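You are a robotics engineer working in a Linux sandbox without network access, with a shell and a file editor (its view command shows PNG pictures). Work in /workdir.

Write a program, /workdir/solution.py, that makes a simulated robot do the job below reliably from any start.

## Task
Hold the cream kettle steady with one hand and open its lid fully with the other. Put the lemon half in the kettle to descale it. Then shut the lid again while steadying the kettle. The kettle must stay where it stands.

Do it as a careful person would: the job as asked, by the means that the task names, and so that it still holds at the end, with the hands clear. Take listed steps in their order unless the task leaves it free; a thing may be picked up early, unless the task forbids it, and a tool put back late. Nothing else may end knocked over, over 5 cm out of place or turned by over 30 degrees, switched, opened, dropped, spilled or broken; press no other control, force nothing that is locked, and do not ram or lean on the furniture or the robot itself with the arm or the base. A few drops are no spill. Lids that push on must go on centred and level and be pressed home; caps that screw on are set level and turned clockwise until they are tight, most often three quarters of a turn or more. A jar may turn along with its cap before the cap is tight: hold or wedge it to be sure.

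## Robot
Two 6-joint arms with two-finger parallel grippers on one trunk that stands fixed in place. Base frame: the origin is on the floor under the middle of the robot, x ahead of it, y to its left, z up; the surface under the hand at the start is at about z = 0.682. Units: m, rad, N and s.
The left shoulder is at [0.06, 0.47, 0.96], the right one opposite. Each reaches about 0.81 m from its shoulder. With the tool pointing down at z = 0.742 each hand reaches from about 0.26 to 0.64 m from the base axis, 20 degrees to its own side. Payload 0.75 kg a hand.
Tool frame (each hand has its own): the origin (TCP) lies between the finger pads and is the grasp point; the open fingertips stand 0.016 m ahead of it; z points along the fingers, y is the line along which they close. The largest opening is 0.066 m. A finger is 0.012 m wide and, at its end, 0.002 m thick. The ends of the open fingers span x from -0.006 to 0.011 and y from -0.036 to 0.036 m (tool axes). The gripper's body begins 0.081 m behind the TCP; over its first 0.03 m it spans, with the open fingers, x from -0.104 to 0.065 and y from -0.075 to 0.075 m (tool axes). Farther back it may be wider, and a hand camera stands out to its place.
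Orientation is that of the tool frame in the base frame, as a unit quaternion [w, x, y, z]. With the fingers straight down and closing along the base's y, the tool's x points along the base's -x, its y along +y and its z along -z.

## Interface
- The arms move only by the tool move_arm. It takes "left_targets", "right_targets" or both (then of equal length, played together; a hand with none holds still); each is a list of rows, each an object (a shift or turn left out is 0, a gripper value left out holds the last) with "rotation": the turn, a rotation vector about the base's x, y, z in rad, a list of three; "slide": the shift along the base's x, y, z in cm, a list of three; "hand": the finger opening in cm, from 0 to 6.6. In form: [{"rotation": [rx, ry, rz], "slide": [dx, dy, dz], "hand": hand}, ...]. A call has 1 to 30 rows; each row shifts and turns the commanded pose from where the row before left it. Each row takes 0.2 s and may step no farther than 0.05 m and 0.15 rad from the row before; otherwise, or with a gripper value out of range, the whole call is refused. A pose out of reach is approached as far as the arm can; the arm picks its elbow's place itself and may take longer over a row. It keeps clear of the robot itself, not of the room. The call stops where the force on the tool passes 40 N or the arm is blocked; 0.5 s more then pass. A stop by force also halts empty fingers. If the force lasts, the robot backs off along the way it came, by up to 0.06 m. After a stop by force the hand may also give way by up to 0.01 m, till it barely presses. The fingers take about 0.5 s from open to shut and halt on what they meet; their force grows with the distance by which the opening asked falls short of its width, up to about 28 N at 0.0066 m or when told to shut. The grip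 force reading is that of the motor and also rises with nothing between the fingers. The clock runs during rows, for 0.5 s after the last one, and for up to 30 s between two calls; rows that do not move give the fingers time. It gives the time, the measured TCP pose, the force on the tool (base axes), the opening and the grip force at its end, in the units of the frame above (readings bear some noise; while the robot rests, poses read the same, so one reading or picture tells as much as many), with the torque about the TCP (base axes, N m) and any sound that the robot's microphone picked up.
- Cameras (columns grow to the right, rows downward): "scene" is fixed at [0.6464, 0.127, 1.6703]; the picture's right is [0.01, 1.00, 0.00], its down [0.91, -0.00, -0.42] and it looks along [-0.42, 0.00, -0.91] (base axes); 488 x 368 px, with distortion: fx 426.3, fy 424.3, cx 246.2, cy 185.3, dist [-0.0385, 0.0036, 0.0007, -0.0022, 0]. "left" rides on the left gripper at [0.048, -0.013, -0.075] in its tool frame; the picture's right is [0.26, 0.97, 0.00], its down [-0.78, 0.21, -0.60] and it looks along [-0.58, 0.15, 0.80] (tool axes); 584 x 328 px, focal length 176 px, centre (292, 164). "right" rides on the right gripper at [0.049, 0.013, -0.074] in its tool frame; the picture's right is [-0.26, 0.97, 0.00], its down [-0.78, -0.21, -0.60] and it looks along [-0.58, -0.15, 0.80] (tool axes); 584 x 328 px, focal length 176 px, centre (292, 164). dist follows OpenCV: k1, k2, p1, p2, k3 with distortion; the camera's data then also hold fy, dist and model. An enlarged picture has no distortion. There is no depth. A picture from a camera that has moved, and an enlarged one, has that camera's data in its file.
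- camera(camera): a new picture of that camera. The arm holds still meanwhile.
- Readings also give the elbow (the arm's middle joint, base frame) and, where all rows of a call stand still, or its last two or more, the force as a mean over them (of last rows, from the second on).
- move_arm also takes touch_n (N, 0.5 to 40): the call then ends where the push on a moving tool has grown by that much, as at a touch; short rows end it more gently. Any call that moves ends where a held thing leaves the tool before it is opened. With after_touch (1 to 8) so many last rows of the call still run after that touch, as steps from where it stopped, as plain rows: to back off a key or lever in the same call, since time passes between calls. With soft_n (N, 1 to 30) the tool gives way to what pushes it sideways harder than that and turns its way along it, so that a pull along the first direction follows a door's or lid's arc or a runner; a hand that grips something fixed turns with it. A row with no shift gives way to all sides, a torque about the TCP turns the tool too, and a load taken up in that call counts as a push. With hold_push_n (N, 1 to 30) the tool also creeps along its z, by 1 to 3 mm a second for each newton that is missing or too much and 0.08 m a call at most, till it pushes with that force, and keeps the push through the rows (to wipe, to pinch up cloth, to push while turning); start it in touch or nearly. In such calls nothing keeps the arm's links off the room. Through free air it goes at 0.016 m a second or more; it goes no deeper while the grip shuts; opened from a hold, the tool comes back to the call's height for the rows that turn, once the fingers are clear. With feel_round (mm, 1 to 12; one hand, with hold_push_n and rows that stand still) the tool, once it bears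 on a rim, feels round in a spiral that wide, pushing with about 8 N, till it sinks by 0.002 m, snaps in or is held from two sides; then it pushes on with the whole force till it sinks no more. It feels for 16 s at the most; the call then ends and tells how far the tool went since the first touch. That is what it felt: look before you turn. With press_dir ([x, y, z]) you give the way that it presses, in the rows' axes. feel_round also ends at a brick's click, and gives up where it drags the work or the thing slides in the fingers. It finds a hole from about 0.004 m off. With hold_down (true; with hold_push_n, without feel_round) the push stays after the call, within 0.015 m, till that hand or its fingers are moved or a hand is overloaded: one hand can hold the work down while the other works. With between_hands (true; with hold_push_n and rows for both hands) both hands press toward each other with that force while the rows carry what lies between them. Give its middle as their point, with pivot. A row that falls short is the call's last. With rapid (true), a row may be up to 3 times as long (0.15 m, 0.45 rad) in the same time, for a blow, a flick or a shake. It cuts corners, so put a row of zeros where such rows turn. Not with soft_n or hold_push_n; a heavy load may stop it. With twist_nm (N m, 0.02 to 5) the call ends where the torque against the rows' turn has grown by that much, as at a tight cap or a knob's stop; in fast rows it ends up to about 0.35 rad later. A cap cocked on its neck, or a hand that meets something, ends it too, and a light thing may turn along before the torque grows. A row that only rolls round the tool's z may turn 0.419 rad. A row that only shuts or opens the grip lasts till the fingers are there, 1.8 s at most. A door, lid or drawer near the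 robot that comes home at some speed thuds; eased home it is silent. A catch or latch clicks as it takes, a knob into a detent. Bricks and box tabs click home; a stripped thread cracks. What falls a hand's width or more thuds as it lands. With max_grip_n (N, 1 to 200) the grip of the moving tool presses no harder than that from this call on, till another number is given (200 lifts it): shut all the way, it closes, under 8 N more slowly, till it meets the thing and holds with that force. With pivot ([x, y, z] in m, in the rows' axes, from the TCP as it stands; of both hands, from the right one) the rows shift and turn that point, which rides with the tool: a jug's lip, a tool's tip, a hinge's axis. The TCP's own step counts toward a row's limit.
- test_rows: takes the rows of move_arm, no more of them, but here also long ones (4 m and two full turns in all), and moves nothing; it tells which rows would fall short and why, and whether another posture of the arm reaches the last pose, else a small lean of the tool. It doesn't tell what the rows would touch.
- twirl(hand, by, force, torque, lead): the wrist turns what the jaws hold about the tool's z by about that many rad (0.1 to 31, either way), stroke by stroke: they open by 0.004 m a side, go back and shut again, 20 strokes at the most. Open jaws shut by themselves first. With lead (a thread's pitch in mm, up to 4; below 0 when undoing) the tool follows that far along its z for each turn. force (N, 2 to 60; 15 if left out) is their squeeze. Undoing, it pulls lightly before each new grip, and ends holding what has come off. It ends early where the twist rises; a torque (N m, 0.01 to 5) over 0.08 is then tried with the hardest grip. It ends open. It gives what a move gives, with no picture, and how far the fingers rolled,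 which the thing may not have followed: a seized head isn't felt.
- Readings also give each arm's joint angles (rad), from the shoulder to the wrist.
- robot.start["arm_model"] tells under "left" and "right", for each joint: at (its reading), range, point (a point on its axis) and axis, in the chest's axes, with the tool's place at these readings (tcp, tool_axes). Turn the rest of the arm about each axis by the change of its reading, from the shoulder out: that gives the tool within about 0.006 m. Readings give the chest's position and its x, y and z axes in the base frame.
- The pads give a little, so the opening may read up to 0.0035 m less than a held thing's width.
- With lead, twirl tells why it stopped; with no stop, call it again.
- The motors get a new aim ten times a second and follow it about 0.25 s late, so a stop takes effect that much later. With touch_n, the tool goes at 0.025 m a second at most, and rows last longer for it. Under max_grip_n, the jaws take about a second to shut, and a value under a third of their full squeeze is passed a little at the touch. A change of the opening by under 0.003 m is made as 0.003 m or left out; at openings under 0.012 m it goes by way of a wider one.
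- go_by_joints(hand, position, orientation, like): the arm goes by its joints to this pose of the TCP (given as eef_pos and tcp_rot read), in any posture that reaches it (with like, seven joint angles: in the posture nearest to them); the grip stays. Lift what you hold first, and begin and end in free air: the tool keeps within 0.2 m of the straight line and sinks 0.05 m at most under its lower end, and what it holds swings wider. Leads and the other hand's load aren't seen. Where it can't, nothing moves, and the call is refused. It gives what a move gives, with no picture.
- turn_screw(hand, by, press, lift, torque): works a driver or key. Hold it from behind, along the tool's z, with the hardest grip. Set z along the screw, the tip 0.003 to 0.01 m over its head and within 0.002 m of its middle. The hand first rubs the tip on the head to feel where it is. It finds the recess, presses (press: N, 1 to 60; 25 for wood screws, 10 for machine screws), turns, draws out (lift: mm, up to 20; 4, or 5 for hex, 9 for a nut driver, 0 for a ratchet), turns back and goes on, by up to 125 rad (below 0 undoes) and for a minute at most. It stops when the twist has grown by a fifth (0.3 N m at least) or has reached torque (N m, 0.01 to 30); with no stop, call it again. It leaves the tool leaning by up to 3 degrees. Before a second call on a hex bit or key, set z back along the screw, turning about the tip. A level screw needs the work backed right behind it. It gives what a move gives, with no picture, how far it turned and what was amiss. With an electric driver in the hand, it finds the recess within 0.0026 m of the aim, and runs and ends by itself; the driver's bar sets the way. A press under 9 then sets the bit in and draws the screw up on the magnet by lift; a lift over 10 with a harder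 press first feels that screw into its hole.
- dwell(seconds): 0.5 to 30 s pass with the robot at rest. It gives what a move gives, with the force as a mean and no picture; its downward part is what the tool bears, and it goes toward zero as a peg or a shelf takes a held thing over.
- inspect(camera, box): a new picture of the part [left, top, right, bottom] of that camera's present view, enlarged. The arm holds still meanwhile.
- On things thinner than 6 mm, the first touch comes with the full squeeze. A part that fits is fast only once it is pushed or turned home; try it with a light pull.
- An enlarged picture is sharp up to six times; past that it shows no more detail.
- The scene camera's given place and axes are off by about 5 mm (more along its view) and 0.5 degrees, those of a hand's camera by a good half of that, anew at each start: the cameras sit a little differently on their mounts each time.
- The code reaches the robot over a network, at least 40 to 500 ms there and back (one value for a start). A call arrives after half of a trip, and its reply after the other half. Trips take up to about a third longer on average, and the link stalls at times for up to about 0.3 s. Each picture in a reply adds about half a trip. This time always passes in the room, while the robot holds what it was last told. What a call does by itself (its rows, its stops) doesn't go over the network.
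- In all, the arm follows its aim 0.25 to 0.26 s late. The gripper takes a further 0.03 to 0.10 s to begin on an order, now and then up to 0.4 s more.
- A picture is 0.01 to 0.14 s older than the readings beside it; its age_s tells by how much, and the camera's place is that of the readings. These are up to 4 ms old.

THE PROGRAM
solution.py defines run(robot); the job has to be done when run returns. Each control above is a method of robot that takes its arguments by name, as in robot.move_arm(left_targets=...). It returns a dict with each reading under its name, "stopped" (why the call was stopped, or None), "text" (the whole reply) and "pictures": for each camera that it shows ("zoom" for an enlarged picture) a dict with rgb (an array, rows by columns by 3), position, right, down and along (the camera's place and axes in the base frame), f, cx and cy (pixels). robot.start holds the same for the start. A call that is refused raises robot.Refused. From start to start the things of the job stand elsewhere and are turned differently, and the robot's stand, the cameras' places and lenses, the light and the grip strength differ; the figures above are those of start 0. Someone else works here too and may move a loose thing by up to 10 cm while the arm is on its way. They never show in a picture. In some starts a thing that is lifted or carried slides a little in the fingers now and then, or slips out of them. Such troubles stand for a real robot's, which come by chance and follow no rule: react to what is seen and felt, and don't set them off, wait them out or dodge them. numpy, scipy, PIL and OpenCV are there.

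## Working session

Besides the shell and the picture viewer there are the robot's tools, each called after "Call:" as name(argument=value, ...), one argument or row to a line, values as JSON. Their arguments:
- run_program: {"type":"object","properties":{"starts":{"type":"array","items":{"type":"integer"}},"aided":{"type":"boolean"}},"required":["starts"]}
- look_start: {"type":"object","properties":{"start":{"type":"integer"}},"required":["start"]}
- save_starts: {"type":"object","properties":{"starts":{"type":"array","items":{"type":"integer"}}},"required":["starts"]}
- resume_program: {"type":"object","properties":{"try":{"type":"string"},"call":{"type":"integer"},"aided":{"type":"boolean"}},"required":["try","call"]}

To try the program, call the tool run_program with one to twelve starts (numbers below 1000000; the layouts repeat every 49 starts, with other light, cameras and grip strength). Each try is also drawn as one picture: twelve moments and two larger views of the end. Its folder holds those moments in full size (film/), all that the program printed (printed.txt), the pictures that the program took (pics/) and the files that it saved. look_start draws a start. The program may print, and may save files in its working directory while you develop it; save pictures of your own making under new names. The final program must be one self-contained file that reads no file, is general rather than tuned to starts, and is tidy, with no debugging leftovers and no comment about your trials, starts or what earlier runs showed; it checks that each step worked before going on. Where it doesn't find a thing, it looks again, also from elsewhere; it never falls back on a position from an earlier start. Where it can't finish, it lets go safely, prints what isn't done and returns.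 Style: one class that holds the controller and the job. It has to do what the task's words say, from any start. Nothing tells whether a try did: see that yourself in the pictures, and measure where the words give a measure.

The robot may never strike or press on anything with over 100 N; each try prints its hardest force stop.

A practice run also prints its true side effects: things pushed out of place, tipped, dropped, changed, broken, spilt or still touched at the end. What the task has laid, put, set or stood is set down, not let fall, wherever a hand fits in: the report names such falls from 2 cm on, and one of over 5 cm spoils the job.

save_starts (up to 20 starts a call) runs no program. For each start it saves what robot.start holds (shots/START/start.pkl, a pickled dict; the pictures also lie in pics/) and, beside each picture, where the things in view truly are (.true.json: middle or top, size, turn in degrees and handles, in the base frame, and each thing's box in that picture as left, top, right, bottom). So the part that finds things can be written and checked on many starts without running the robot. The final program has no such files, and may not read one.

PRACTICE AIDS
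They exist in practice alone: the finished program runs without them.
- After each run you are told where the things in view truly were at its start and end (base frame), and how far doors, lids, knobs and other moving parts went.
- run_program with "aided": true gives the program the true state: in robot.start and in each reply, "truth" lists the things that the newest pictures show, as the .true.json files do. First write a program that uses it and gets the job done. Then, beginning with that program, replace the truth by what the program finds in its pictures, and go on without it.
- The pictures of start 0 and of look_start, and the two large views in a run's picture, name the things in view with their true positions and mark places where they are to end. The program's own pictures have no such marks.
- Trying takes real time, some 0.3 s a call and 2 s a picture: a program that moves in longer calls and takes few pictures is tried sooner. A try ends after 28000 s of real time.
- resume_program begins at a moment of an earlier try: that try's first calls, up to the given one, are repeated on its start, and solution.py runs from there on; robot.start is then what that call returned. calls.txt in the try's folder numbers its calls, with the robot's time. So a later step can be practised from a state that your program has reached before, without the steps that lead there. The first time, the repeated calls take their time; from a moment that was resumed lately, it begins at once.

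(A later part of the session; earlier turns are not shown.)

```bash
cd /workdir && sed -n 1,330p src/d_job.py
```

```text
# ---------------------------------------------------------------- the job

PARK = {hand: inverse(hand, np.array([0.3, 0.45 * SIDE[hand], 1.1]), spin(1, np.pi - 0.29), 1) for hand in HANDS}
DRIFT = np.array([0.002, 0.003, 0.003, 0.005, 0.005, 0.005])  # of the joints' errors between two looks
ROW_SHARES = np.array([12.5, 12.5, 12.5, 12.5, 12.5, 7.5])  # rows for each joint's turn by a radian
LEMON_GRIP_N, FULL_GRIP_N = 10.0, 200.0


def mirrored(hand, joints):
    """The left arm counts its rolling joints the other way round."""
    return joints * np.where([True, False, False, True, False, True], -SIDE[hand], 1.0)


def believable(found):
    return found.score > 0.34 and found.count >= 24 and found.surprise < 60


class KettleJob:
    """The controller of both arms, the estimate of the scene, and the steps of the job."""

    def __init__(self, robot):
        self.robot = robot
        self.mean, self.cov = np.zeros(len(STATE_SPREAD)), np.diag(STATE_SPREAD ** 2)
        self.joints, self.gap, self.force, self.sounds = {}, {}, {}, ""
        self.read(robot.start)
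        self.aim = dict(self.joints)  # the commanded joints
        self.gripped_at = {}  # the joints at which each hand closed on what it holds
        self.near = set()  # the hands that are within the standoff of a thing
        self.carrier = self.carried_from = None  # the hand that has the lemon, and its joints at the pick
        self.left_over_mouth = False  # whether the lemon last left the fingers above the open kettle
        self.plan = self.overview = None

    # ------------------------------------------------------------ moving

    def read(self, reply):
        for hand in HANDS:
            self.joints[hand] = mirrored(hand, np.delete(reply[hand + "_joint angles"], 2))
            self.gap[hand] = reply[hand + "_finger_gap"]
            self.force[hand] = np.linalg.norm(reply[hand + "_ft_force"])
        self.sounds += " ".join(line for line in reply["text"].splitlines() if line.startswith("heard"))
        stopped = reply["stopped"]
        if stopped:
            self.aim = {hand: joints + lag(hand, joints)[0] for hand, joints in self.joints.items()}
        if stopped and "left the tool" in stopped:
            self.lose_hold("left" if "(left" in stopped else "right")
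        return stopped

    def lose_hold(self, hand):
        self.gripped_at.pop(hand, None)
        if hand == self.carrier:
            self.part_with_lemon()
        raise RuntimeError("the %s hand lost its hold" % hand)

    def part_with_lemon(self):
        place = in_kettle_axes(self.mean[KETTLE], self.tool(self.carrier)[0])
        self.carrier, self.left_over_mouth = None, np.linalg.norm(place[:2]) < RIM_RADIUS + 0.015

    def posture(self, hand):
        return self.joints[hand] + self.mean[SLACK[hand]]

    def tool(self, hand):
        return forward(hand, self.posture(hand))[:2]

    def balls(self, hand):
        return arm_balls(hand, self.posture(hand), self.gap[hand])

    def at_kettle(self, pose):
        return to_base(self.mean[KETTLE], *pose)

    def strain(self, hand):
        """How far something holds the tool back, beyond what weight and friction explain."""
        joints = self.joints[hand]
        sag, play = lag(hand, joints)
        lead = self.aim[hand] - joints - sag
        return jacobian(hand, joints) @ (lead - np.clip(lead, -play, play))

    def drive(self, hand, goals, pace):
        """Command the joints through these readings, ahead by their lag; tells why it stopped."""
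        aims, here = [self.aim[hand]], self.joints[hand]
        for goal in goals:
            (sag, play), step = lag(hand, goal), goal - here
            moving = np.abs(step) > 0.0015
            aim = goal + sag + np.where(moving, np.sign(step) * play, np.clip(aims[-1] - goal - sag, -play, play))
            start = np.clip(aims[-1], *np.sort([aim - step * moving, aim], axis=0))
            here = np.where(moving, goal, here)
            for first, last, stride in ((aims[-1], start, 0.03), (start, aim, pace)):
                length = np.linalg.norm(np.subtract(*forward(hand, np.array([first, last]))[0]))
                count = max(length / stride, np.abs(last - first) @ ROW_SHARES)
                aims += list(np.linspace(first, last, int(count + (0.5 if last is start else 1.0)) + 1)[1:])
        self.aim[hand] = aims[-1]
        positions, turns = forward(hand, np.array(aims))[:2]
        rows = [{"slide": (100 * slide).tolist(), "rotation": turn_between(before, after).tolist()}
                for slide, before, after in zip(np.diff(positions, axis=0), turns, turns[1:])]
        for first in range(0, len(rows), 30):
            stopped = self.read(self.robot.move_arm(**{hand + "_targets": rows[first:first + 30]}))
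            if stopped:
                return stopped
        return None

    def readings_for(self, hand, position, turn):
        """The joint readings that truly bring the tool to these poses in the present posture."""
        here = self.posture(hand)
        joints = inverse(hand, position, turn, np.sign(here[4]))
        if np.isnan(joints).any():
            raise RuntimeError("the %s hand cannot reach that far" % hand)
        return self.joints[hand] + (joints - here + np.pi) % (2 * np.pi) - np.pi

    def follow(self, hand, position, turn, pace=0.008):
        """Lead the tool through these poses; where it touches something, the soft joints give way."""
        self.drive_through(hand, self.readings_for(hand, position, turn).reshape(-1, 6), pace)

    def drive_through(self, hand, goals, pace):
        for _ in range(6):
            if not self.drive(hand, goals, pace):
                return
            if not self.stretched(hand):
                break
            goals = goals[min(np.abs(goals - self.joints[hand]).sum(1).argmin() + 1, len(goals) - 1):]
        raise RuntimeError("the %s arm was stopped" % hand)

    def stretched(self, hand):
        """Near full reach the joints' friction alone can read as a force that stops a move."""
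        return np.linalg.norm(forward(hand, self.joints[hand])[3] - SHOULDER[hand]) > 0.54

    def move(self, hand, position, turn, within=0.01, pace=0.015):
        """Go straight to a pose and correct what is left over, unless something is in the way."""
        start, start_turn = self.tool(hand)
        shares = np.linspace(0.0, 1.0, int(np.linalg.norm(position - start) / 0.03) + 2)[1:, None]
        turns = Rotation.from_rotvec(shares * turn_between(start_turn, turn)).as_matrix() @ start_turn
        self.follow(hand, start + shares * (position - start), turns, pace)
        for _ in range(3):
            miss = position - self.tool(hand)[0]
            if np.linalg.norm(miss) < within or np.linalg.norm(self.strain(hand)) > 0.004:
                break
            step = np.linalg.solve(jacobian(hand, self.posture(hand))[:, :3], miss)
            self.drive(hand, [self.joints[hand] + np.pad(np.clip(step, -0.03, 0.03), (0, 3))], pace)
        if np.linalg.norm(position - self.tool(hand)[0]) > within + 0.008:
            raise RuntimeError("the %s hand did not get to its place" % hand)

    def lean(self, hand, force):
        """Push on what the hand grips with this force, given in kettle axes."""
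        rest = self.gripped_at[hand]
        torques = jacobian(hand, rest).T @ turned(spin(2, self.mean[2]), force)
        return self.drive(hand, [rest + torques / STIFFNESS], 0.004)

    def ease(self, hand):
        """Stop pushing, and leave the arm where it is."""
        self.drive(hand, [self.joints[hand]], 0.004)

    def set_gap(self, hand, gap, grip_n=FULL_GRIP_N):
        self.read(self.robot.move_arm(**{hand + "_targets": [{"hand": 100 * gap}]}, max_grip_n=grip_n))

    def grip(self, hand, thing, least, most, grip_n=FULL_GRIP_N):
        self.set_gap(hand, 0.0, grip_n)
        if not least < self.gap[hand] < most:
            raise RuntimeError("the %s hand missed the %s" % (hand, thing))
        self.gripped_at[hand] = self.joints[hand]

    def routes(self, hand, target):
        """Ways through two raised postures to the target that keep clear of everything, best first."""
        start = self.posture(hand)
        lift, fold, turn = grid([0.0, 0.2, 0.45], [0.0, 0.7], [0.0, 0.35 * SIDE[hand]])
        detours = np.pad(np.c_[turn, -lift, fold * lift], ((0, 0), (0, 3)))
        vias = [np.vstack([end + detours, np.r_[PARK[hand][:3], end[3:]]]) for end in (start, target)]
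        routes = np.array([[start, first, second, target] for first in vias[0] for second in vias[1]])
        legs = np.diff(routes, axis=1)
        samples = routes[:, :3, None] + np.linspace(0.0, 1.0, 12)[:, None] * legs[:, :, None]
        balls = arm_balls(hand, samples, self.gap[hand])
        room = np.minimum(clearance(balls, self.mean[KETTLE], self.mean[LID]), room_between(balls, self.balls(OTHER[hand])))
        room = (room - LEMON_RADIUS * (BALLS < 2) * (hand == self.carrier)).min(-1)
        lengths = np.linalg.norm(legs * [3.0, 3.0, 2.0, 1.0, 1.0, 0.5], axis=-1)
        cost = (lengths * (1 + shortfall(room, 0.06, 0.012).mean(-1))).sum(1)
        needed = min(0.015, room[0, 0, 0] - 0.003, room[0, -1, -1] - 0.003)
        clear = (room.min((1, 2)) > needed) & (limit_room(routes[:, 1:3]).min(1) > -0.15)
        return [routes[k] for k in np.argsort(cost) if clear[k]]

    def swing_to(self, hand, joints):
        """One short move by the joints to these readings."""
        sag, play = lag(hand, joints)
        aim = np.clip(joints + sag + np.sign(joints - self.joints[hand]) * play, JOINT_LOW + 0.02, JOINT_HIGH - 0.02)
        position, turn = forward(hand, aim)[:2]
        stopped = self.read(self.robot.go_by_joints(
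            hand=hand, position=position.tolist(), orientation=np.roll(Rotation.from_matrix(turn).as_quat(), 1).tolist(),
            like=np.insert(mirrored(hand, aim), 2, 0.0).tolist()))
        if stopped:
            raise RuntimeError("the %s arm was stopped on its way" % hand)
        self.aim[hand] = aim

    def travel(self, hand, target):
        """Go round the kettle and the other arm to a posture."""
        for choice in range(4):
            routes = self.routes(hand, target)
            if len(routes) <= 3 * choice:
                break
            route = routes[3 * choice] - self.mean[SLACK[hand]]
            if hand == self.carrier:
                return self.drive_through(hand, resample(route, 13)[1:], 0.025)
            try:
                for start, end in zip(route, route[1:]):
                    count = int(np.ceil((np.abs(end - start) / [0.6, 0.6, 0.6, 0.9, 0.9, 1.6]).max() - 0.01))
                    for joints in np.linspace(start, end, count + 1)[1:]:
                        self.swing_to(hand, joints)
                return
            except self.robot.Refused:
                continue
        raise RuntimeError("no free way for the %s arm" % hand)

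    def back_off(self, hand, distance=STANDOFF):
        if hand in self.near:
            self.move(hand, *backed(*self.tool(hand), distance))
            self.near.discard(hand)

    def let_go(self, hand):
        """Give up what the hand holds without a jolt, and draw the hand back."""
        if hand == self.carrier:
            self.put_back(hand)
        if hand in self.gripped_at:
            self.drive(hand, [self.gripped_at.pop(hand)], 0.004)
        if self.gap[hand] < HANDLE_GAP - 0.004:
            self.set_gap(hand, HANDLE_GAP)
        self.back_off(hand)

    def park(self, hand):
        self.let_go(hand)
        if np.abs(self.posture(hand) - PARK[hand]).max() > 0.2:
            self.travel(hand, PARK[hand])

    # ------------------------------------------------------------ seeing

    def view(self, camera, picture=None):
        """A picture together with the arms' readings and the balls that may hide things in it."""
        joints, gaps, carrier = dict(self.joints), dict(self.gap), self.carrier

        def obstacles(state):
            centres, radii = [], []
            for hand in HANDS:
                posture = joints[hand] + state[SLACK[hand]]
                shown = BALLS < (2 * len(FINGER_BALLS) if hand == camera else len(BALLS))
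                centres.append(arm_balls(hand, posture, gaps[hand])[shown])
                radii.append(BALL_RADII[shown])
                if hand == carrier:
                    centres.append([forward(hand, posture)[0]])
                    radii.append([LEMON_RADIUS + 0.004])
            return np.concatenate(centres), np.concatenate(radii)

        picture = picture or self.robot.camera(camera=camera)["pictures"][camera]
        return SimpleNamespace(camera=camera, picture=picture, joints=joints.get(camera), gap=gaps.get(camera),
                               obstacles=obstacles)

    def close_view(self, point, radius):
        """An enlarged scene picture of the space round a point."""
        whole = SimpleNamespace(camera="scene", picture=self.robot.start["pictures"]["scene"])
        spots = pixels(self.mean, whole, point + radius * np.vstack([np.eye(3), -np.eye(3)]))
        size = np.array(whole.picture["rgb"].shape[1::-1])
        low = np.clip(spots.min(0), 0, size - 40)
        box = np.r_[low, np.clip(spots.max(0), low + 40, size)].astype(int).tolist()
        return self.view("scene", self.robot.inspect(camera="scene", box=box)["pictures"]["zoom"])

    def doubt(self, part, spread):
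        indices = np.arange(len(self.mean))[part]
        self.cov[indices, indices] += np.square(spread)

    def adopt(self, found):
        if believable(found):
            self.mean, self.cov = found.mean, (found.cov + found.cov.T) / 2
        return believable(found)

    def assume_lid(self, angle, spread=0.005):
        self.mean, self.cov = loosened(self.mean, self.cov, LID, angle, spread)

    def look(self, hand, model=kettle_outline):
        """Correct the estimate from a picture of this hand's camera; tells whether the thing is there."""
        view = self.view(hand)
        self.doubt(SLACK[hand], DRIFT)
        if model is lemon_outline:
            self.doubt(LEMON, [0.002, 0.002] + [0.15 * cut_side_up(self.mean[LEMON])] * 2 + [0.0])
            return self.adopt(fit(self.mean, self.cov, view, model)) or self.adopt(search_lemon(self.mean, self.cov, view))
        if self.adopt(fit(self.mean, self.cov, view, model)):
            return True
        self.doubt(SLACK[hand], 4 * DRIFT)
        self.doubt(KETTLE, [0.005, 0.005, 0.05])
        return self.adopt(fit(self.mean, self.cov, view, model))

    def kettle_view(self):
        return self.close_view(self.at_kettle((np.array([0.02, 0.0, 0.17]), np.eye(3)))[0], 0.19)

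    def lid_is_open(self):
        """The mouth is as dark as the lid, so it is the outline of the upright lid that tells."""
        view = self.kettle_view()
        self.doubt(KETTLE, [0.001, 0.001, 0.015])
        upright = fit(*loosened(self.mean, self.cov, LID, OPEN, 0.02), view, kettle_outline)
        if upright.score > 0.27 and upright.lid_weights.size >= 15 and upright.lid_weights.mean() > 0.19:
            self.adopt(upright)
            self.assume_lid(OPEN)
            return True
        if not self.adopt(fit(*loosened(self.mean, self.cov, LID, min(self.mean[LID], AJAR), 0.02), view, kettle_outline)):
            raise RuntimeError("the lid cannot be seen")
        return False

    def lid_angle(self, hand, guess, spread):
        """Measure the lid's angle with this hand's camera."""
        self.assume_lid(guess, spread)
        self.look(hand)
        return self.mean[LID]

    def search(self, finder):
        """Look for a thing all over the counter; failing that, again with the arms aside and from their cameras."""
        if self.adopt(finder(self.mean, self.cov, self.view("scene"))):
            return True
        for hand in self.hands_in_leaving_order():
            self.park(hand)
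            self.set_gap(hand, WIDE)
        return any(self.adopt(finder(self.mean, self.cov, self.view(camera))) for camera in ("scene",) + HANDS)

    def hands_in_leaving_order(self):
        return sorted(HANDS, key=lambda hand: self.plan is not None and hand == self.plan.hold.hand)

    def approach(self, plan, pose, gap, distances, model=kettle_outline):
        """Go to a grip's standoff and close in on `pose`, looking before each step; tells whether the thing stayed."""
        hand, planned = plan.hand, pose()[0]
        self.back_off(hand)
        standoff = inverse(hand, *backed(*pose(), STANDOFF), np.sign(plan.joints[0, 4]))
        fits = np.abs(standoff - plan.joints[0]).max() < 0.6
        if gap is not None and abs(gap - self.gap[hand]) > 0.002:
            self.set_gap(hand, gap)
        self.travel(hand, standoff if fits else plan.joints[0])
        for step, distance in enumerate(distances):
            seen = self.look(hand, model) or (step > 0 and model is kettle_outline and self.gripped_at)
            if not seen or np.linalg.norm(pose()[0] - planned) > 0.03:
                return False
```

```bash
cd /workdir && sed -n 331,641p src/d_job.py; cat src/e_debug.py
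```

```text
            self.near.add(hand)
            self.move(hand, *backed(*pose(), distance), within=0.0025 + distance / 10)
        return True

    def approach_kettle(self, plan, pose, gap, distances):
        if not self.approach(plan, lambda: self.at_kettle(pose), gap, distances):
            raise RuntimeError("the %s hand does not see the kettle where it was" % plan.hand)

    # ------------------------------------------------------------ the steps

    def survey(self):
        """Find the kettle, move the arms aside and measure their errors against it."""
        pictures = self.robot.start["pictures"]
        for hand in HANDS:
            self.adopt(fit(self.mean, self.cov, self.view(hand, pictures[hand]), finger_outline))
        self.mean[KETTLE] = [0.45, 0.1, 0.0]
        self.adopt(search_kettle(self.mean, self.cov, self.view("scene", pictures["scene"])))
        for hand in HANDS:
            self.park(hand)
            self.adopt(fit(self.mean, self.cov, self.view(hand), finger_outline))
        self.overview = self.view("scene")
        self.find_kettle()

    def find_kettle(self):
        if not self.search(search_kettle):
            raise RuntimeError("the kettle was not found")
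        if not self.lid_is_open():
            self.assume_lid(np.clip(self.mean[LID], 0.0, AJAR), 0.02)
        self.plan = plan_lid(self.mean[KETTLE])
        if self.plan is None:
            raise RuntimeError("the kettle's handle and lid are out of reach")

    def hold_kettle(self):
        plan = self.plan.hold
        if plan.hand not in self.gripped_at:
            self.park(OTHER[plan.hand])
            self.approach_kettle(plan, handle_pose(plan.grip), HANDLE_GAP, (0.035, 0.0))
            self.grip(plan.hand, "handle", 0.014, 0.032)
            self.doubt(KETTLE, [0.002, 0.002, 0.02])
            self.steady(0.0)

    def steady(self, pull):
        """Bear down on the handle, the harder the more the other hand pulls at the lid."""
        self.lean(self.plan.hold.hand, [-1.5 - 0.3 * pull, 0.0, -5.0 - 0.8 * pull])

    def grip_knob(self, lid):
        plan = self.plan.knob
        standoff = SimpleNamespace(hand=plan.hand, joints=plan.joints[::-1] if lid > 1.0 else plan.joints)
        self.approach_kettle(standoff, knob_pose(plan.grip, lid), KNOB_GAP, (0.03, 0.0))
        self.grip(plan.hand, "knob", 0.015, 0.03)

    def swing_lid(self, start, end):
        """Lead the lid by its knob a stretch at a time, giving way where the hinge holds the hand off its arc."""
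        hand = self.plan.knob.hand
        lids = np.linspace(start, end, int(abs(end - start) / 0.08) + 2)
        positions, turns = self.at_kettle(knob_pose(self.plan.knob.grip, lids))
        for first in range(1, len(lids), 4):
            off, along = self.tool(hand)[0] - positions[first - 1], unit(positions[first] - positions[first - 1])
            positions = positions + off - along * (off @ along)
            self.follow(hand, positions[first:first + 4], turns[first:first + 4])
            self.gripped_at[hand] = self.joints[hand]
            if self.gap[hand] < 0.013:
                self.lose_hold(hand)
            if np.linalg.norm(self.strain(hand)) > 0.015:
                raise RuntimeError("the lid does not follow its knob")

    def free_catch(self):
        """Pull the knob up, harder by steps, till the lid comes."""
        hand = self.plan.knob.hand
        start = self.tool(hand)[0]
        for pull in np.arange(3.0, 34.0, 3.0):
            if pull > 6.0:
                self.steady(pull - 6.0)
            self.lean(hand, [0.1 * pull, 0.0, pull])
            if self.gap[hand] < 0.013:
                break
            if (self.tool(hand)[0] - start)[2] > 0.005:
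                self.steady(0.0)
                return
        raise RuntimeError("the lid's catch did not give")

    def get_under_lid(self):
        """Slip the lower finger into the slot in front of the lid; where it is held back, aim lower or higher."""
        plan = self.plan.fork
        hand = plan.hand
        entry, under = fork_pose(plan.grip, FORK_LIDS[0], tip=SLOT), fork_pose(plan.grip, FORK_LIDS[0])
        self.approach_kettle(plan, backed(*entry, 0.012), WIDE, (0.025, 0.0))
        for shift in (0.0, 0.003, -0.003, 0.006):
            shift = shift * plan.grip["flip"] * entry[1][:, 1]
            self.look(hand)
            self.move(hand, *self.at_kettle(backed(entry[0] + shift, entry[1], 0.006)), within=0.0015)
            inside = self.at_kettle((under[0] + shift, under[1]))
            self.follow(hand, *inside, 0.004)
            if (inside[0] - self.tool(hand)[0]) @ inside[1][:, 2] < 0.004:
                return
            self.move(hand, *self.at_kettle(backed(*entry, 0.014)))
        raise RuntimeError("the finger did not get under the lid")

    def lift_with_finger(self):
        """Lift the lid a stretch at a time; a fingertip that sticks to it is not forced on toward the hinge."""
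        hand, grip = self.plan.fork.hand, dict(self.plan.fork.grip)
        for start, end in zip(FORK_LIDS, FORK_LIDS[1:]):
            self.follow(hand, *self.at_kettle(fork_pose(grip, np.linspace(start, end, 4)[1:])))
            toward_hinge = turned(spin(2, self.mean[2]) @ spin(1, end), X)
            if end > 0.0 and self.strain(hand) @ toward_hinge > 0.006:
                grip["lever"] = FIRST_LEVER
        self.assume_lid(OPEN, 0.05)
        self.back_off(hand)

    def open_lid(self):
        if self.mean[LID] > 1.0:
            return
        opener = self.plan.knob.hand
        self.hold_kettle()
        self.grip_knob(self.mean[LID] if self.mean[LID] > AJAR / 2 else 0.0)
        self.free_catch()
        if self.plan.fork:
            self.swing_lid(UNLATCHED, AJAR + 0.03)
            self.assume_lid(AJAR, 0.02)
            self.let_go(opener)
            self.get_under_lid()
            self.lift_with_finger()
        else:
            self.swing_lid(0.1, OPEN + 0.02)
            self.assume_lid(OPEN, 0.05)
            self.let_go(opener)
        self.park(opener)
        if not self.lid_is_open():
            raise RuntimeError("the lid did not stay open")

    def pick_lemon(self, plan):
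        """Tells whether the hand got the lemon."""
        hand = plan.hand
        if not self.approach(plan, lambda: raised(*lemon_pose(plan.grip, self.mean[LEMON]), 0.006), WIDE,
                             (0.04, 0.01, 0.0), lemon_outline):
            return False
        self.follow(hand, *lemon_pose(plan.grip, self.mean[LEMON]), 0.004)
        self.ease(hand)
        self.set_gap(hand, 0.0, LEMON_GRIP_N)
        if not 0.04 < self.gap[hand] < 0.058:
            self.set_gap(hand, WIDE)
            return False
        self.carrier, self.carried_from = hand, self.posture(hand)
        return True

    def check_lemon(self, hand):
        if self.gap[hand] < 0.018:
            self.lose_hold(hand)

    def release_lemon(self, gap):
        hand = self.carrier
        self.part_with_lemon()
        self.set_gap(hand, gap)

    def put_back(self, hand):
        """Set the lemon down where it was picked up."""
        if self.gap[hand] < 0.018:
            return self.part_with_lemon()
        pose = forward(hand, self.carried_from)[:2]
        if np.linalg.norm(self.tool(hand)[0] - pose[0]) > 0.07:
            self.back_off(hand, 0.05)
            self.travel(hand, inverse(hand, *raised(*pose, 0.06), np.sign(self.carried_from[4])))
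        self.near.add(hand)
        self.move(hand, *raised(*pose, 0.005), within=0.004)
        self.follow(hand, *pose, 0.004)
        self.release_lemon(WIDE)

    def shift_lemon(self, plan):
        """Leave the lemon where it is easy to take; set on its edge, it rolls onto its peel."""
        hand = plan.hand
        positions, turns = shift_poses(plan.grip, self.mean[LEMON])
        self.follow(hand, positions[:-1], turns[:-1], 0.015)
        self.check_lemon(hand)
        self.follow(hand, positions[-1], turns[-1], 0.004)
        self.release_lemon(WIDE)

    def drop_lemon(self, plan):
        hand = plan.hand
        self.move(hand, *raised(*self.tool(hand), 0.06))
        self.near.discard(hand)
        self.check_lemon(hand)
        self.approach_kettle(plan, drop_pose(plan.grip, False), None, (0.04, 0.0))
        self.check_lemon(hand)
        self.look(hand)
        self.move(hand, *self.at_kettle(drop_pose(plan.grip)), within=0.003, pace=0.008)
        self.check_lemon(hand)
        self.release_lemon(DROP_GAP)
        self.read(self.robot.dwell(seconds=0.5))
        self.move(hand, *self.at_kettle(drop_pose(plan.grip, False)), within=0.004)

    def move_lemon(self):
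        """Take the lemon into the kettle or to a better place; tells whether it was let go in the kettle's mouth."""
        holder = self.plan.hold.hand
        plan = plan_lemon(self.mean[KETTLE], self.mean[LEMON], counter_corner(self.mean, self.overview),
                          holder if holder in self.gripped_at else None, self.balls(holder))
        if plan is None:
            raise RuntimeError("the lemon is out of reach")
        hand, dropped = plan.pick.hand, False
        if not plan.holding:
            self.clear()
        if not self.lid_is_open():
            self.open_lid()
        elif self.pick_lemon(plan.pick):
            try:
                if plan.drop:
                    self.drop_lemon(plan.drop)
                    dropped = True
                else:
                    self.shift_lemon(plan.pick)
            except RuntimeError as trouble:
                if self.carrier:
                    raise
                print("Setback with the lemon: %s" % trouble)
        if hand not in self.gripped_at:
            self.park(hand)
        return dropped

    def put_lemon_in(self):
        """The water hides the lemon: it is in once it has left the fingers over the mouth and is not on the counter."""
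        for _ in range(14):
            if not self.search(search_lemon):
                if self.left_over_mouth:
                    return
                raise RuntimeError("the lemon was not found")
            self.adopt(search_lemon(self.mean, self.cov, self.close_view(lemon_frame(self.mean[LEMON])[0], 0.08)))
            if self.move_lemon() and not self.adopt(search_lemon(self.mean, self.cov, self.view("scene"))):
                return
        raise RuntimeError("no hand could take the lemon to the kettle")

    def lower_with_fingers(self):
        """Hook the open lid with the upper finger, then let it ride down on the lower one."""
        plan = self.plan.fork
        hand, gap = plan.hand, plan.grip["gap"]
        standoff = SimpleNamespace(hand=hand, joints=plan.joints[::-1])
        self.approach_kettle(standoff, backed(*fork_pose(plan.grip, OPEN, gap), 0.003), WIDE, (0.045, 0.0))
        self.set_gap(hand, gap)
        self.follow(hand, *self.at_kettle(fork_pose(plan.grip, np.linspace(OPEN, FORK_LIDS[-3], 8)[1:], gap)))
        self.set_gap(hand, WIDE)
        self.follow(hand, *self.at_kettle(fork_pose(plan.grip, np.linspace(FORK_LIDS[-3], FORK_LIDS[0], 12)[1:])))
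        self.follow(hand, *self.at_kettle(backed(*fork_pose(plan.grip, FORK_LIDS[0], tip=SLOT), 0.01)), 0.004)
        self.assume_lid(AJAR, 0.02)
        self.back_off(hand)
        if self.lid_is_open():
            raise RuntimeError("the finger did not hook the lid")

    def press_home(self):
        hand = self.plan.knob.hand
        for push in np.arange(4.0, 35.0, 3.0):
            if self.lean(hand, [-0.2 * push, 0.0, -push]) or "click" in self.sounds:
                break
        self.gripped_at[hand] = self.joints[hand]
        return "click" in self.sounds

    def shut_lid(self):
        opener, self.sounds = self.plan.knob.hand, ""
        self.hold_kettle()
        if self.lid_is_open():
            if self.plan.fork:
                self.lower_with_fingers()
                self.grip_knob(AJAR)
            else:
                self.grip_knob(OPEN)
                self.swing_lid(OPEN, AJAR + 0.02)
        else:
            self.assume_lid(AJAR, 0.02)
            self.grip_knob(AJAR)
        clicked = self.press_home()
        self.let_go(opener)
        if self.lid_angle(opener, AJAR / 2, 0.03) > AJAR / 2 and not clicked:
            raise RuntimeError("the lid did not latch")
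        self.assume_lid(0.0)

    def clear(self):
        for hand in self.hands_in_leaving_order():
            self.park(hand)

    def recover(self):
        """Let go of everything and take stock."""
        self.clear()
        if self.plan:
            self.find_kettle()

    def run(self):
        steps = [("find the kettle", self.survey), ("open the lid", self.open_lid),
                 ("put the lemon half in the kettle", self.put_lemon_in), ("shut the lid", self.shut_lid),
                 ("move the hands clear", self.clear)]
        setbacks = 0
        while steps and setbacks < 6:
            try:
                if setbacks:
                    self.recover()
                while steps:
                    steps[0][1]()
                    steps.pop(0)
            except (RuntimeError, self.robot.Refused) as trouble:
                print("Setback while trying to %s: %s" % (steps[0][0], trouble))
                setbacks += 1
        if steps:
            self.give_up()
        print("Not done: " + ", ".join(name for name, _ in steps) if steps else "Done.")

    def give_up(self):
        for hand in self.hands_in_leaving_order():
            try:
                self.park(hand)
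            except (RuntimeError, self.robot.Refused) as trouble:
                print("The %s hand is not clear: %s" % (hand, trouble))


def run(robot):
    KettleJob(robot).run()


import time as _t, pickle as _p
np.set_printoptions(precision=3, suppress=True, linewidth=200)
_LOG = open('log.txt', 'w'); _print = print
def print(*a): _print(*a); _print(*a, file=_LOG, flush=True)
class Debug(KettleJob):
    n = 0; depth = 0; last = None; rec = []; ctx = ''; views = []; tr = None
    def log(s, *a): _print('%5.0f' % s.last.get('time', 0), ' ' * s.depth, *a, flush=True, file=_LOG)
    def read(s, reply):
        s.last = reply; st = reply['stopped']
        h = [l for l in reply['text'].splitlines() if l.startswith('heard')]
        if st or h: s.log('!!', (st or '')[:75], h, {k: round(float(np.linalg.norm(reply[k + '_ft_force']))) for k in HANDS})
        try: return KettleJob.read(s, reply)
        finally:
            if hasattr(s, 'gripped_at'): s.rec.append(dict(t=reply.get('time'), aim=dict(s.aim), q=dict(s.joints), f=dict(s.force), st=st, ctx=s.ctx, held=list(s.gripped_at), gap=dict(s.gap), fv={k: (reply[k + '_ft_force'], reply[k + '_wrist_torque']) for k in HANDS}))
    def truth(s, tag=''):
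        if 'truth' not in s.robot.start: return
        th = {t['name']: t for t in s.robot.camera(camera='scene')['truth']}; o = tag; s.tr = th
        if 'kettle' in th: k = th['kettle']; o += ' K %s %s tilt %s' % (k['centre'][:2], k['yaw'], k['tilt'])
        if 'kettle lid' in th: o += ' lid %s' % th['kettle lid']['now']
        if 'lemon half' in th: k = th['lemon half']; o += ' L %s tilt %s' % (k['centre'], k['tilt'])
        s.log('TRUE', o)
    def view(s, camera, picture=None):
        s.v = v = KettleJob.view(s, camera, picture); s.n += 1
        pic = dict(v.picture); pic['rgb'] = cv2.imencode('.png', pic['rgb'])[1]
        s.views.append(dict(n=s.n, camera=camera, picture=pic, joints=dict(s.joints), gaps=dict(s.gap), carrier=s.carrier, mean=s.mean.copy(), cov=s.cov.copy(), truth=s.tr))
        return v
    def adopt(s, f):
        ok = KettleJob.adopt(s, f); v = s.v
        if f.score:
            s.log('see %d %s %.2f n%d s%.0f %s K %s lid %.1f L %s' % (s.n, v.camera, f.score, f.count, f.surprise, ('ok' if ok else 'BAD') + (' lw%.2f' % f.lid_weights.mean() if f.lid_weights.size else ''), f.mean[:3], np.degrees(f.mean[3]), f.mean[4:9]), np.round(f.mean[SLACK[v.camera]] * 1e3) if v.camera != 'scene' else '')
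        else: s.log('see %d %s nothing' % (s.n, v.camera))
        im = (255 * (v.picture['rgb'][:, :, ::-1] / 255.) ** .7).astype(np.uint8).copy(); st = f.mean if f.score else s.mean
        for m, c in ((kettle_outline, (0, 0, 255)), (lemon_outline, (255, 0, 0))) + (((finger_outline, (0, 255, 0)),) if v.camera != 'scene' else ()):
            for u in visible_outline(st, v, m)[1]: cv2.circle(im, (int(u[0] * 16 - 8), int(u[1] * 16 - 8)), 12, c, -1, shift=4)
        cv2.imwrite('v%02d.jpg' % s.n, im)
        return ok
    def move(s, hand, p, t, **k):
        c = s.calls; KettleJob.move(s, hand, p, t, **k)
        s.log('move', hand[0], 'err', np.round((s.tool(hand)[0] - p) * 1e3, 1), 'calls', s.calls - c, 'F%.0f' % s.force[hand], 'strain %.1f' % (1e3 * np.linalg.norm(s.strain(hand))))
    calls = 0
    def drive(s, *a):
        s.calls += 1; s.ctx = ('drive', a[0], a[2] if len(a) > 2 else 0)
        try: return KettleJob.drive(s, *a)
        finally: s.ctx = ''
    def swing_to(s, h, j):
        try: KettleJob.swing_to(s, h, j)
        except s.robot.Refused as e: s.log('!! refused', s.joints[h], j, str(e)[:200]); raise
        s.rec[-1].update(aim=dict(s.aim), ctx=('swing', h, 0))
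    def lean(s, hand, f):
        r = KettleJob.lean(s, hand, f)
        s.log('lean', hand[0], np.array(f), 'moved', np.round((forward(hand, s.joints[hand])[0] - forward(hand, s.gripped_at[hand])[0]) @ spin(2, s.mean[2]) * 1e3, 1), 'F%.0f' % s.force[hand], 'gap', s.gap[hand]); return r
    def set_gap(s, hand, gap, *a):
        KettleJob.set_gap(s, hand, gap, *a); s.log('gap', hand[0], gap, '->', s.gap[hand], s.last[hand + '_grasp_force'])
    def follow(s, hand, p, t, pace=0.008):
        KettleJob.follow(s, hand, p, t, pace)
        if pace != 0.015: s.log('follow', hand[0], 'err', np.round((s.tool(hand)[0] - p.reshape(-1, 3)[-1]) @ spin(2, s.mean[2]) * 1e3, 1), 'F%.0f' % s.force[hand], 'strain', np.round(s.strain(hand) @ spin(2, s.mean[2]) * 1e3, 1)); s.truth()
    def approach(s, plan, *a):
        if not hasattr(plan, 'grip'): s.log('knob', {k: round(float(v), 2) for k, v in s.plan.knob.grip.items()})
        if hasattr(plan, 'grip'): s.log('plan', plan.hand, '%.1f' % plan.cost, {k: round(float(np.degrees(v) if k in ('azimuth', 'elevation', 'pitch', 'skew', 'last_pitch', 'veer', 'roll', 'dip') else v), 3) for k, v in plan.grip.items()})
        return KettleJob.approach(s, plan, *a)
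def _wrap(name):
    def f(s, *a):
        s.log('>', name); s.depth += 1
        try: return getattr(KettleJob, name)(s, *a)
        finally: s.depth -= 1; s.truth('after ' + name)
    setattr(Debug, name, f)
for _n in 'hold_kettle grip_knob free_catch get_under_lid lift_with_finger open_lid pick_lemon shift_lemon drop_lemon lower_with_fingers press_home shut_lid recover'.split(): _wrap(_n)
def run(robot):
    t = _t.time(); d = Debug(robot)
    try: d.run()
    finally: _p.dump(d.rec, open('rec.pkl', 'wb')); _p.dump(d.views, open('views.pkl', 'wb')); print('real %.0f s, robot %.0f s' % (_t.time() - t, d.last['time']))
```

Call:
run_program(
  starts=[2,35,25],
  aided=true,
)

```text
start 2: the program ran to its end; ended at 184 s after 128 calls; force stops 0; side effects: none; picture: runs/027_start2/film.png
truly, at the start (base frame, m): kettle middle [0.574, 0.085, 0.78], turned -18.0 degrees; kettle lid middle [0.547, 0.094, 0.881], turned to -0.0 degrees (shut 0.0, open 82.0); lemon half middle [0.385, -0.252, 0.695], turned 158.0 degrees; lid middle [0.52, 0.265, 0.777], turned -81.0 degrees
truly, at the end (base frame, m): kettle middle [0.574, 0.085, 0.78], turned -18.0 degrees; kettle lid middle [0.548, 0.095, 0.881], turned to -0.0 degrees (shut 0.0, open 82.0); lemon half middle [0.385, -0.252, 0.695], turned 158.0 degrees; lid middle [0.52, 0.265, 0.777], turned -81.0 degrees; slice of bread middle [0.449, 0.46, 0.694]; bread tray middle [0.45, 0.53, 0.704], turned -90.0 degrees; toaster browning dial middle [0.573, 0.49, 0.751], turned to 90.0 degrees (shut 0.0, open 180.0)
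truly, parts that move: kettle lid turns from 0 (shut) to 82 (open) degrees: -0 at the start, -0 to 82 on the way, -0 at the end; toaster browning dial turns from 0 (shut) to 180 (open) degrees: 90 at the start, 90 to 90 on the way, 90 at the end; kettle switch turns from 0 (shut) to 14 (open) degrees: -0 at the start, -0 to -0 on the way, 0 at the end; toaster lever slides from 0 (shut) to 60 (open) mm: -0 at the start, -0 to -0 on the way, -0 at the end

start 35: the program ran to its end; ended at 156 s after 122 calls; force stops 0; side effects: none; picture: runs/027_start35/film.png
truly, at the start (base frame, m): kettle middle [0.576, 0.109, 0.78], turned -4.0 degrees; kettle lid middle [0.548, 0.111, 0.881], turned to -0.0 degrees (shut 0.0, open 82.0); lemon half middle [0.401, -0.022, 0.695], turned -48.0 degrees; lid middle [0.52, 0.315, 0.777], turned -81.0 degrees; apricot jam jar middle [0.52, 0.315, 0.731], turned -81.0 degrees; lid middle [0.63, 0.36, 0.777], turned -76.0 degrees
truly, at the end (base frame, m): kettle middle [0.577, 0.108, 0.78], turned -4.0 degrees; kettle lid middle [0.549, 0.111, 0.881], turned to -0.0 degrees (shut 0.0, open 82.0); lemon half middle [0.401, -0.022, 0.695], turned -48.0 degrees; lid middle [0.52, 0.315, 0.777], turned -81.0 degrees
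truly, parts that move: kettle lid turns from 0 (shut) to 82 (open) degrees: -0 at the start, -0 to 82 on the way, -0 at the end; toaster browning dial turns from 0 (shut) to 180 (open) degrees: 90 at the start, 90 to 90 on the way, 90 at the end; igniter button slides from 0 (shut) to 4 (open) mm: -0 at the start, -0 to -0 on the way, -0 at the end; kettle switch turns from 0 (shut) to 14 (open) degrees: -0 at the start, -0 to -0 on the way, 0 at the end; match box lid turns from 0 (shut) to 88 (open) degrees: -0 at the start, -0 to -0 on the way, -0 at the end; toaster lever slides from 0 (shut) to 60 (open) mm: -0 at the start, -0 to -0 on the way, -0 at the end

start 25: the program crashed; ended at 21 s after 17 calls; force stops 0; side effects: none; picture: runs/027_start25/film.png
truly, at the start (base frame, m): kettle middle [0.511, 0.131, 0.78], turned -13.0 degrees; kettle lid middle [0.483, 0.138, 0.881], turned to -0.0 degrees (shut 0.0, open 82.0); lemon half middle [0.308, -0.088, 0.695], turned -140.0 degrees; lid middle [0.52, 0.315, 0.777], turned -81.0 degrees; apricot jam jar middle [0.52, 0.315, 0.731], turned -81.0 degrees; lid middle [0.63, 0.36, 0.777], turned -75.0 degrees; strawberry jam jar middle [0.63, 0.36, 0.731], turned -75.0 degrees; kettle switch middle [0.513, 0.032, 0.704], turned to -0.0 degrees (shut 0.0, open 14.0); slice of bread middle [0.449, 0.51, 0.694]; toaster browning dial middle [0.573, 0.54, 0.751], turned to 90.0 degrees (shut 0.0, open 180.0)
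truly, at the end (base frame, m): kettle middle [0.511, 0.131, 0.78], turned -13.0 degrees; kettle lid middle [0.483, 0.138, 0.881], turned to -0.0 degrees (shut 0.0, open 82.0); lemon half middle [0.308, -0.088, 0.695], turned -140.0 degrees; kettle switch middle [0.513, 0.032, 0.704], turned to -0.0 degrees (shut 0.0, open 14.0); lid middle [0.52, 0.315, 0.777], turned -81.0 degrees; apricot jam jar middle [0.52, 0.315, 0.731], turned -81.0 degrees; lid middle [0.63, 0.36, 0.777], turned -75.0 degrees; slice of bread middle [0.449, 0.51, 0.694]; strawberry jam jar middle [0.63, 0.36, 0.731], turned -75.0 degrees
truly, parts that move: kettle lid turns from 0 (shut) to 82 (open) degrees: -0 at the start, -0 to -0 on the way, -0 at the end; kettle switch turns from 0 (shut) to 14 (open) degrees: -0 at the start, -0 to -0 on the way, -0 at the end; toaster browning dial turns from 0 (shut) to 180 (open) degrees: 90 at the start, 90 to 90 on the way, 90 at the end
Traceback (most recent call last):
  File "solution.py", line 1698, in run
    d = Exp(robot); d.run()
                    ~~~~~^^
  File "solution.py", line 1696, in run
    s.survey(); s.open_lid(); s.shut_lid(); s.clear()
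                ~~~~~~~~~~^^
  File "solution.py", line 1651, in f
    try: return getattr(KettleJob, name)(s, *a)
                ~~~~~~~~~~~~~~~~~~~~~~~~^^^^^^^
  File "solution.py", line 1388, in open_lid
    self.hold_kettle()
    ~~~~~~~~~~~~~~~~^^
  File "solution.py", line 1688, in hold_kettle
    s.approach_kettle(p, spout_pose(p.grip), 0.048, (0.035, 0.012, 0.0)); s.truth('before')
    ~~~~~~~~~~~~~~~~~^^^^^^^^^^^^^^^^^^^^^^^^^^^^^^^^^^^^^^^^^^^^^^^^^^^
  File "solution.py", line 1281, in approach_kettle
    raise RuntimeError("the %s hand does not see the kettle where it was" % plan.hand)
RuntimeError: the right hand does not see the kettle where it was
```

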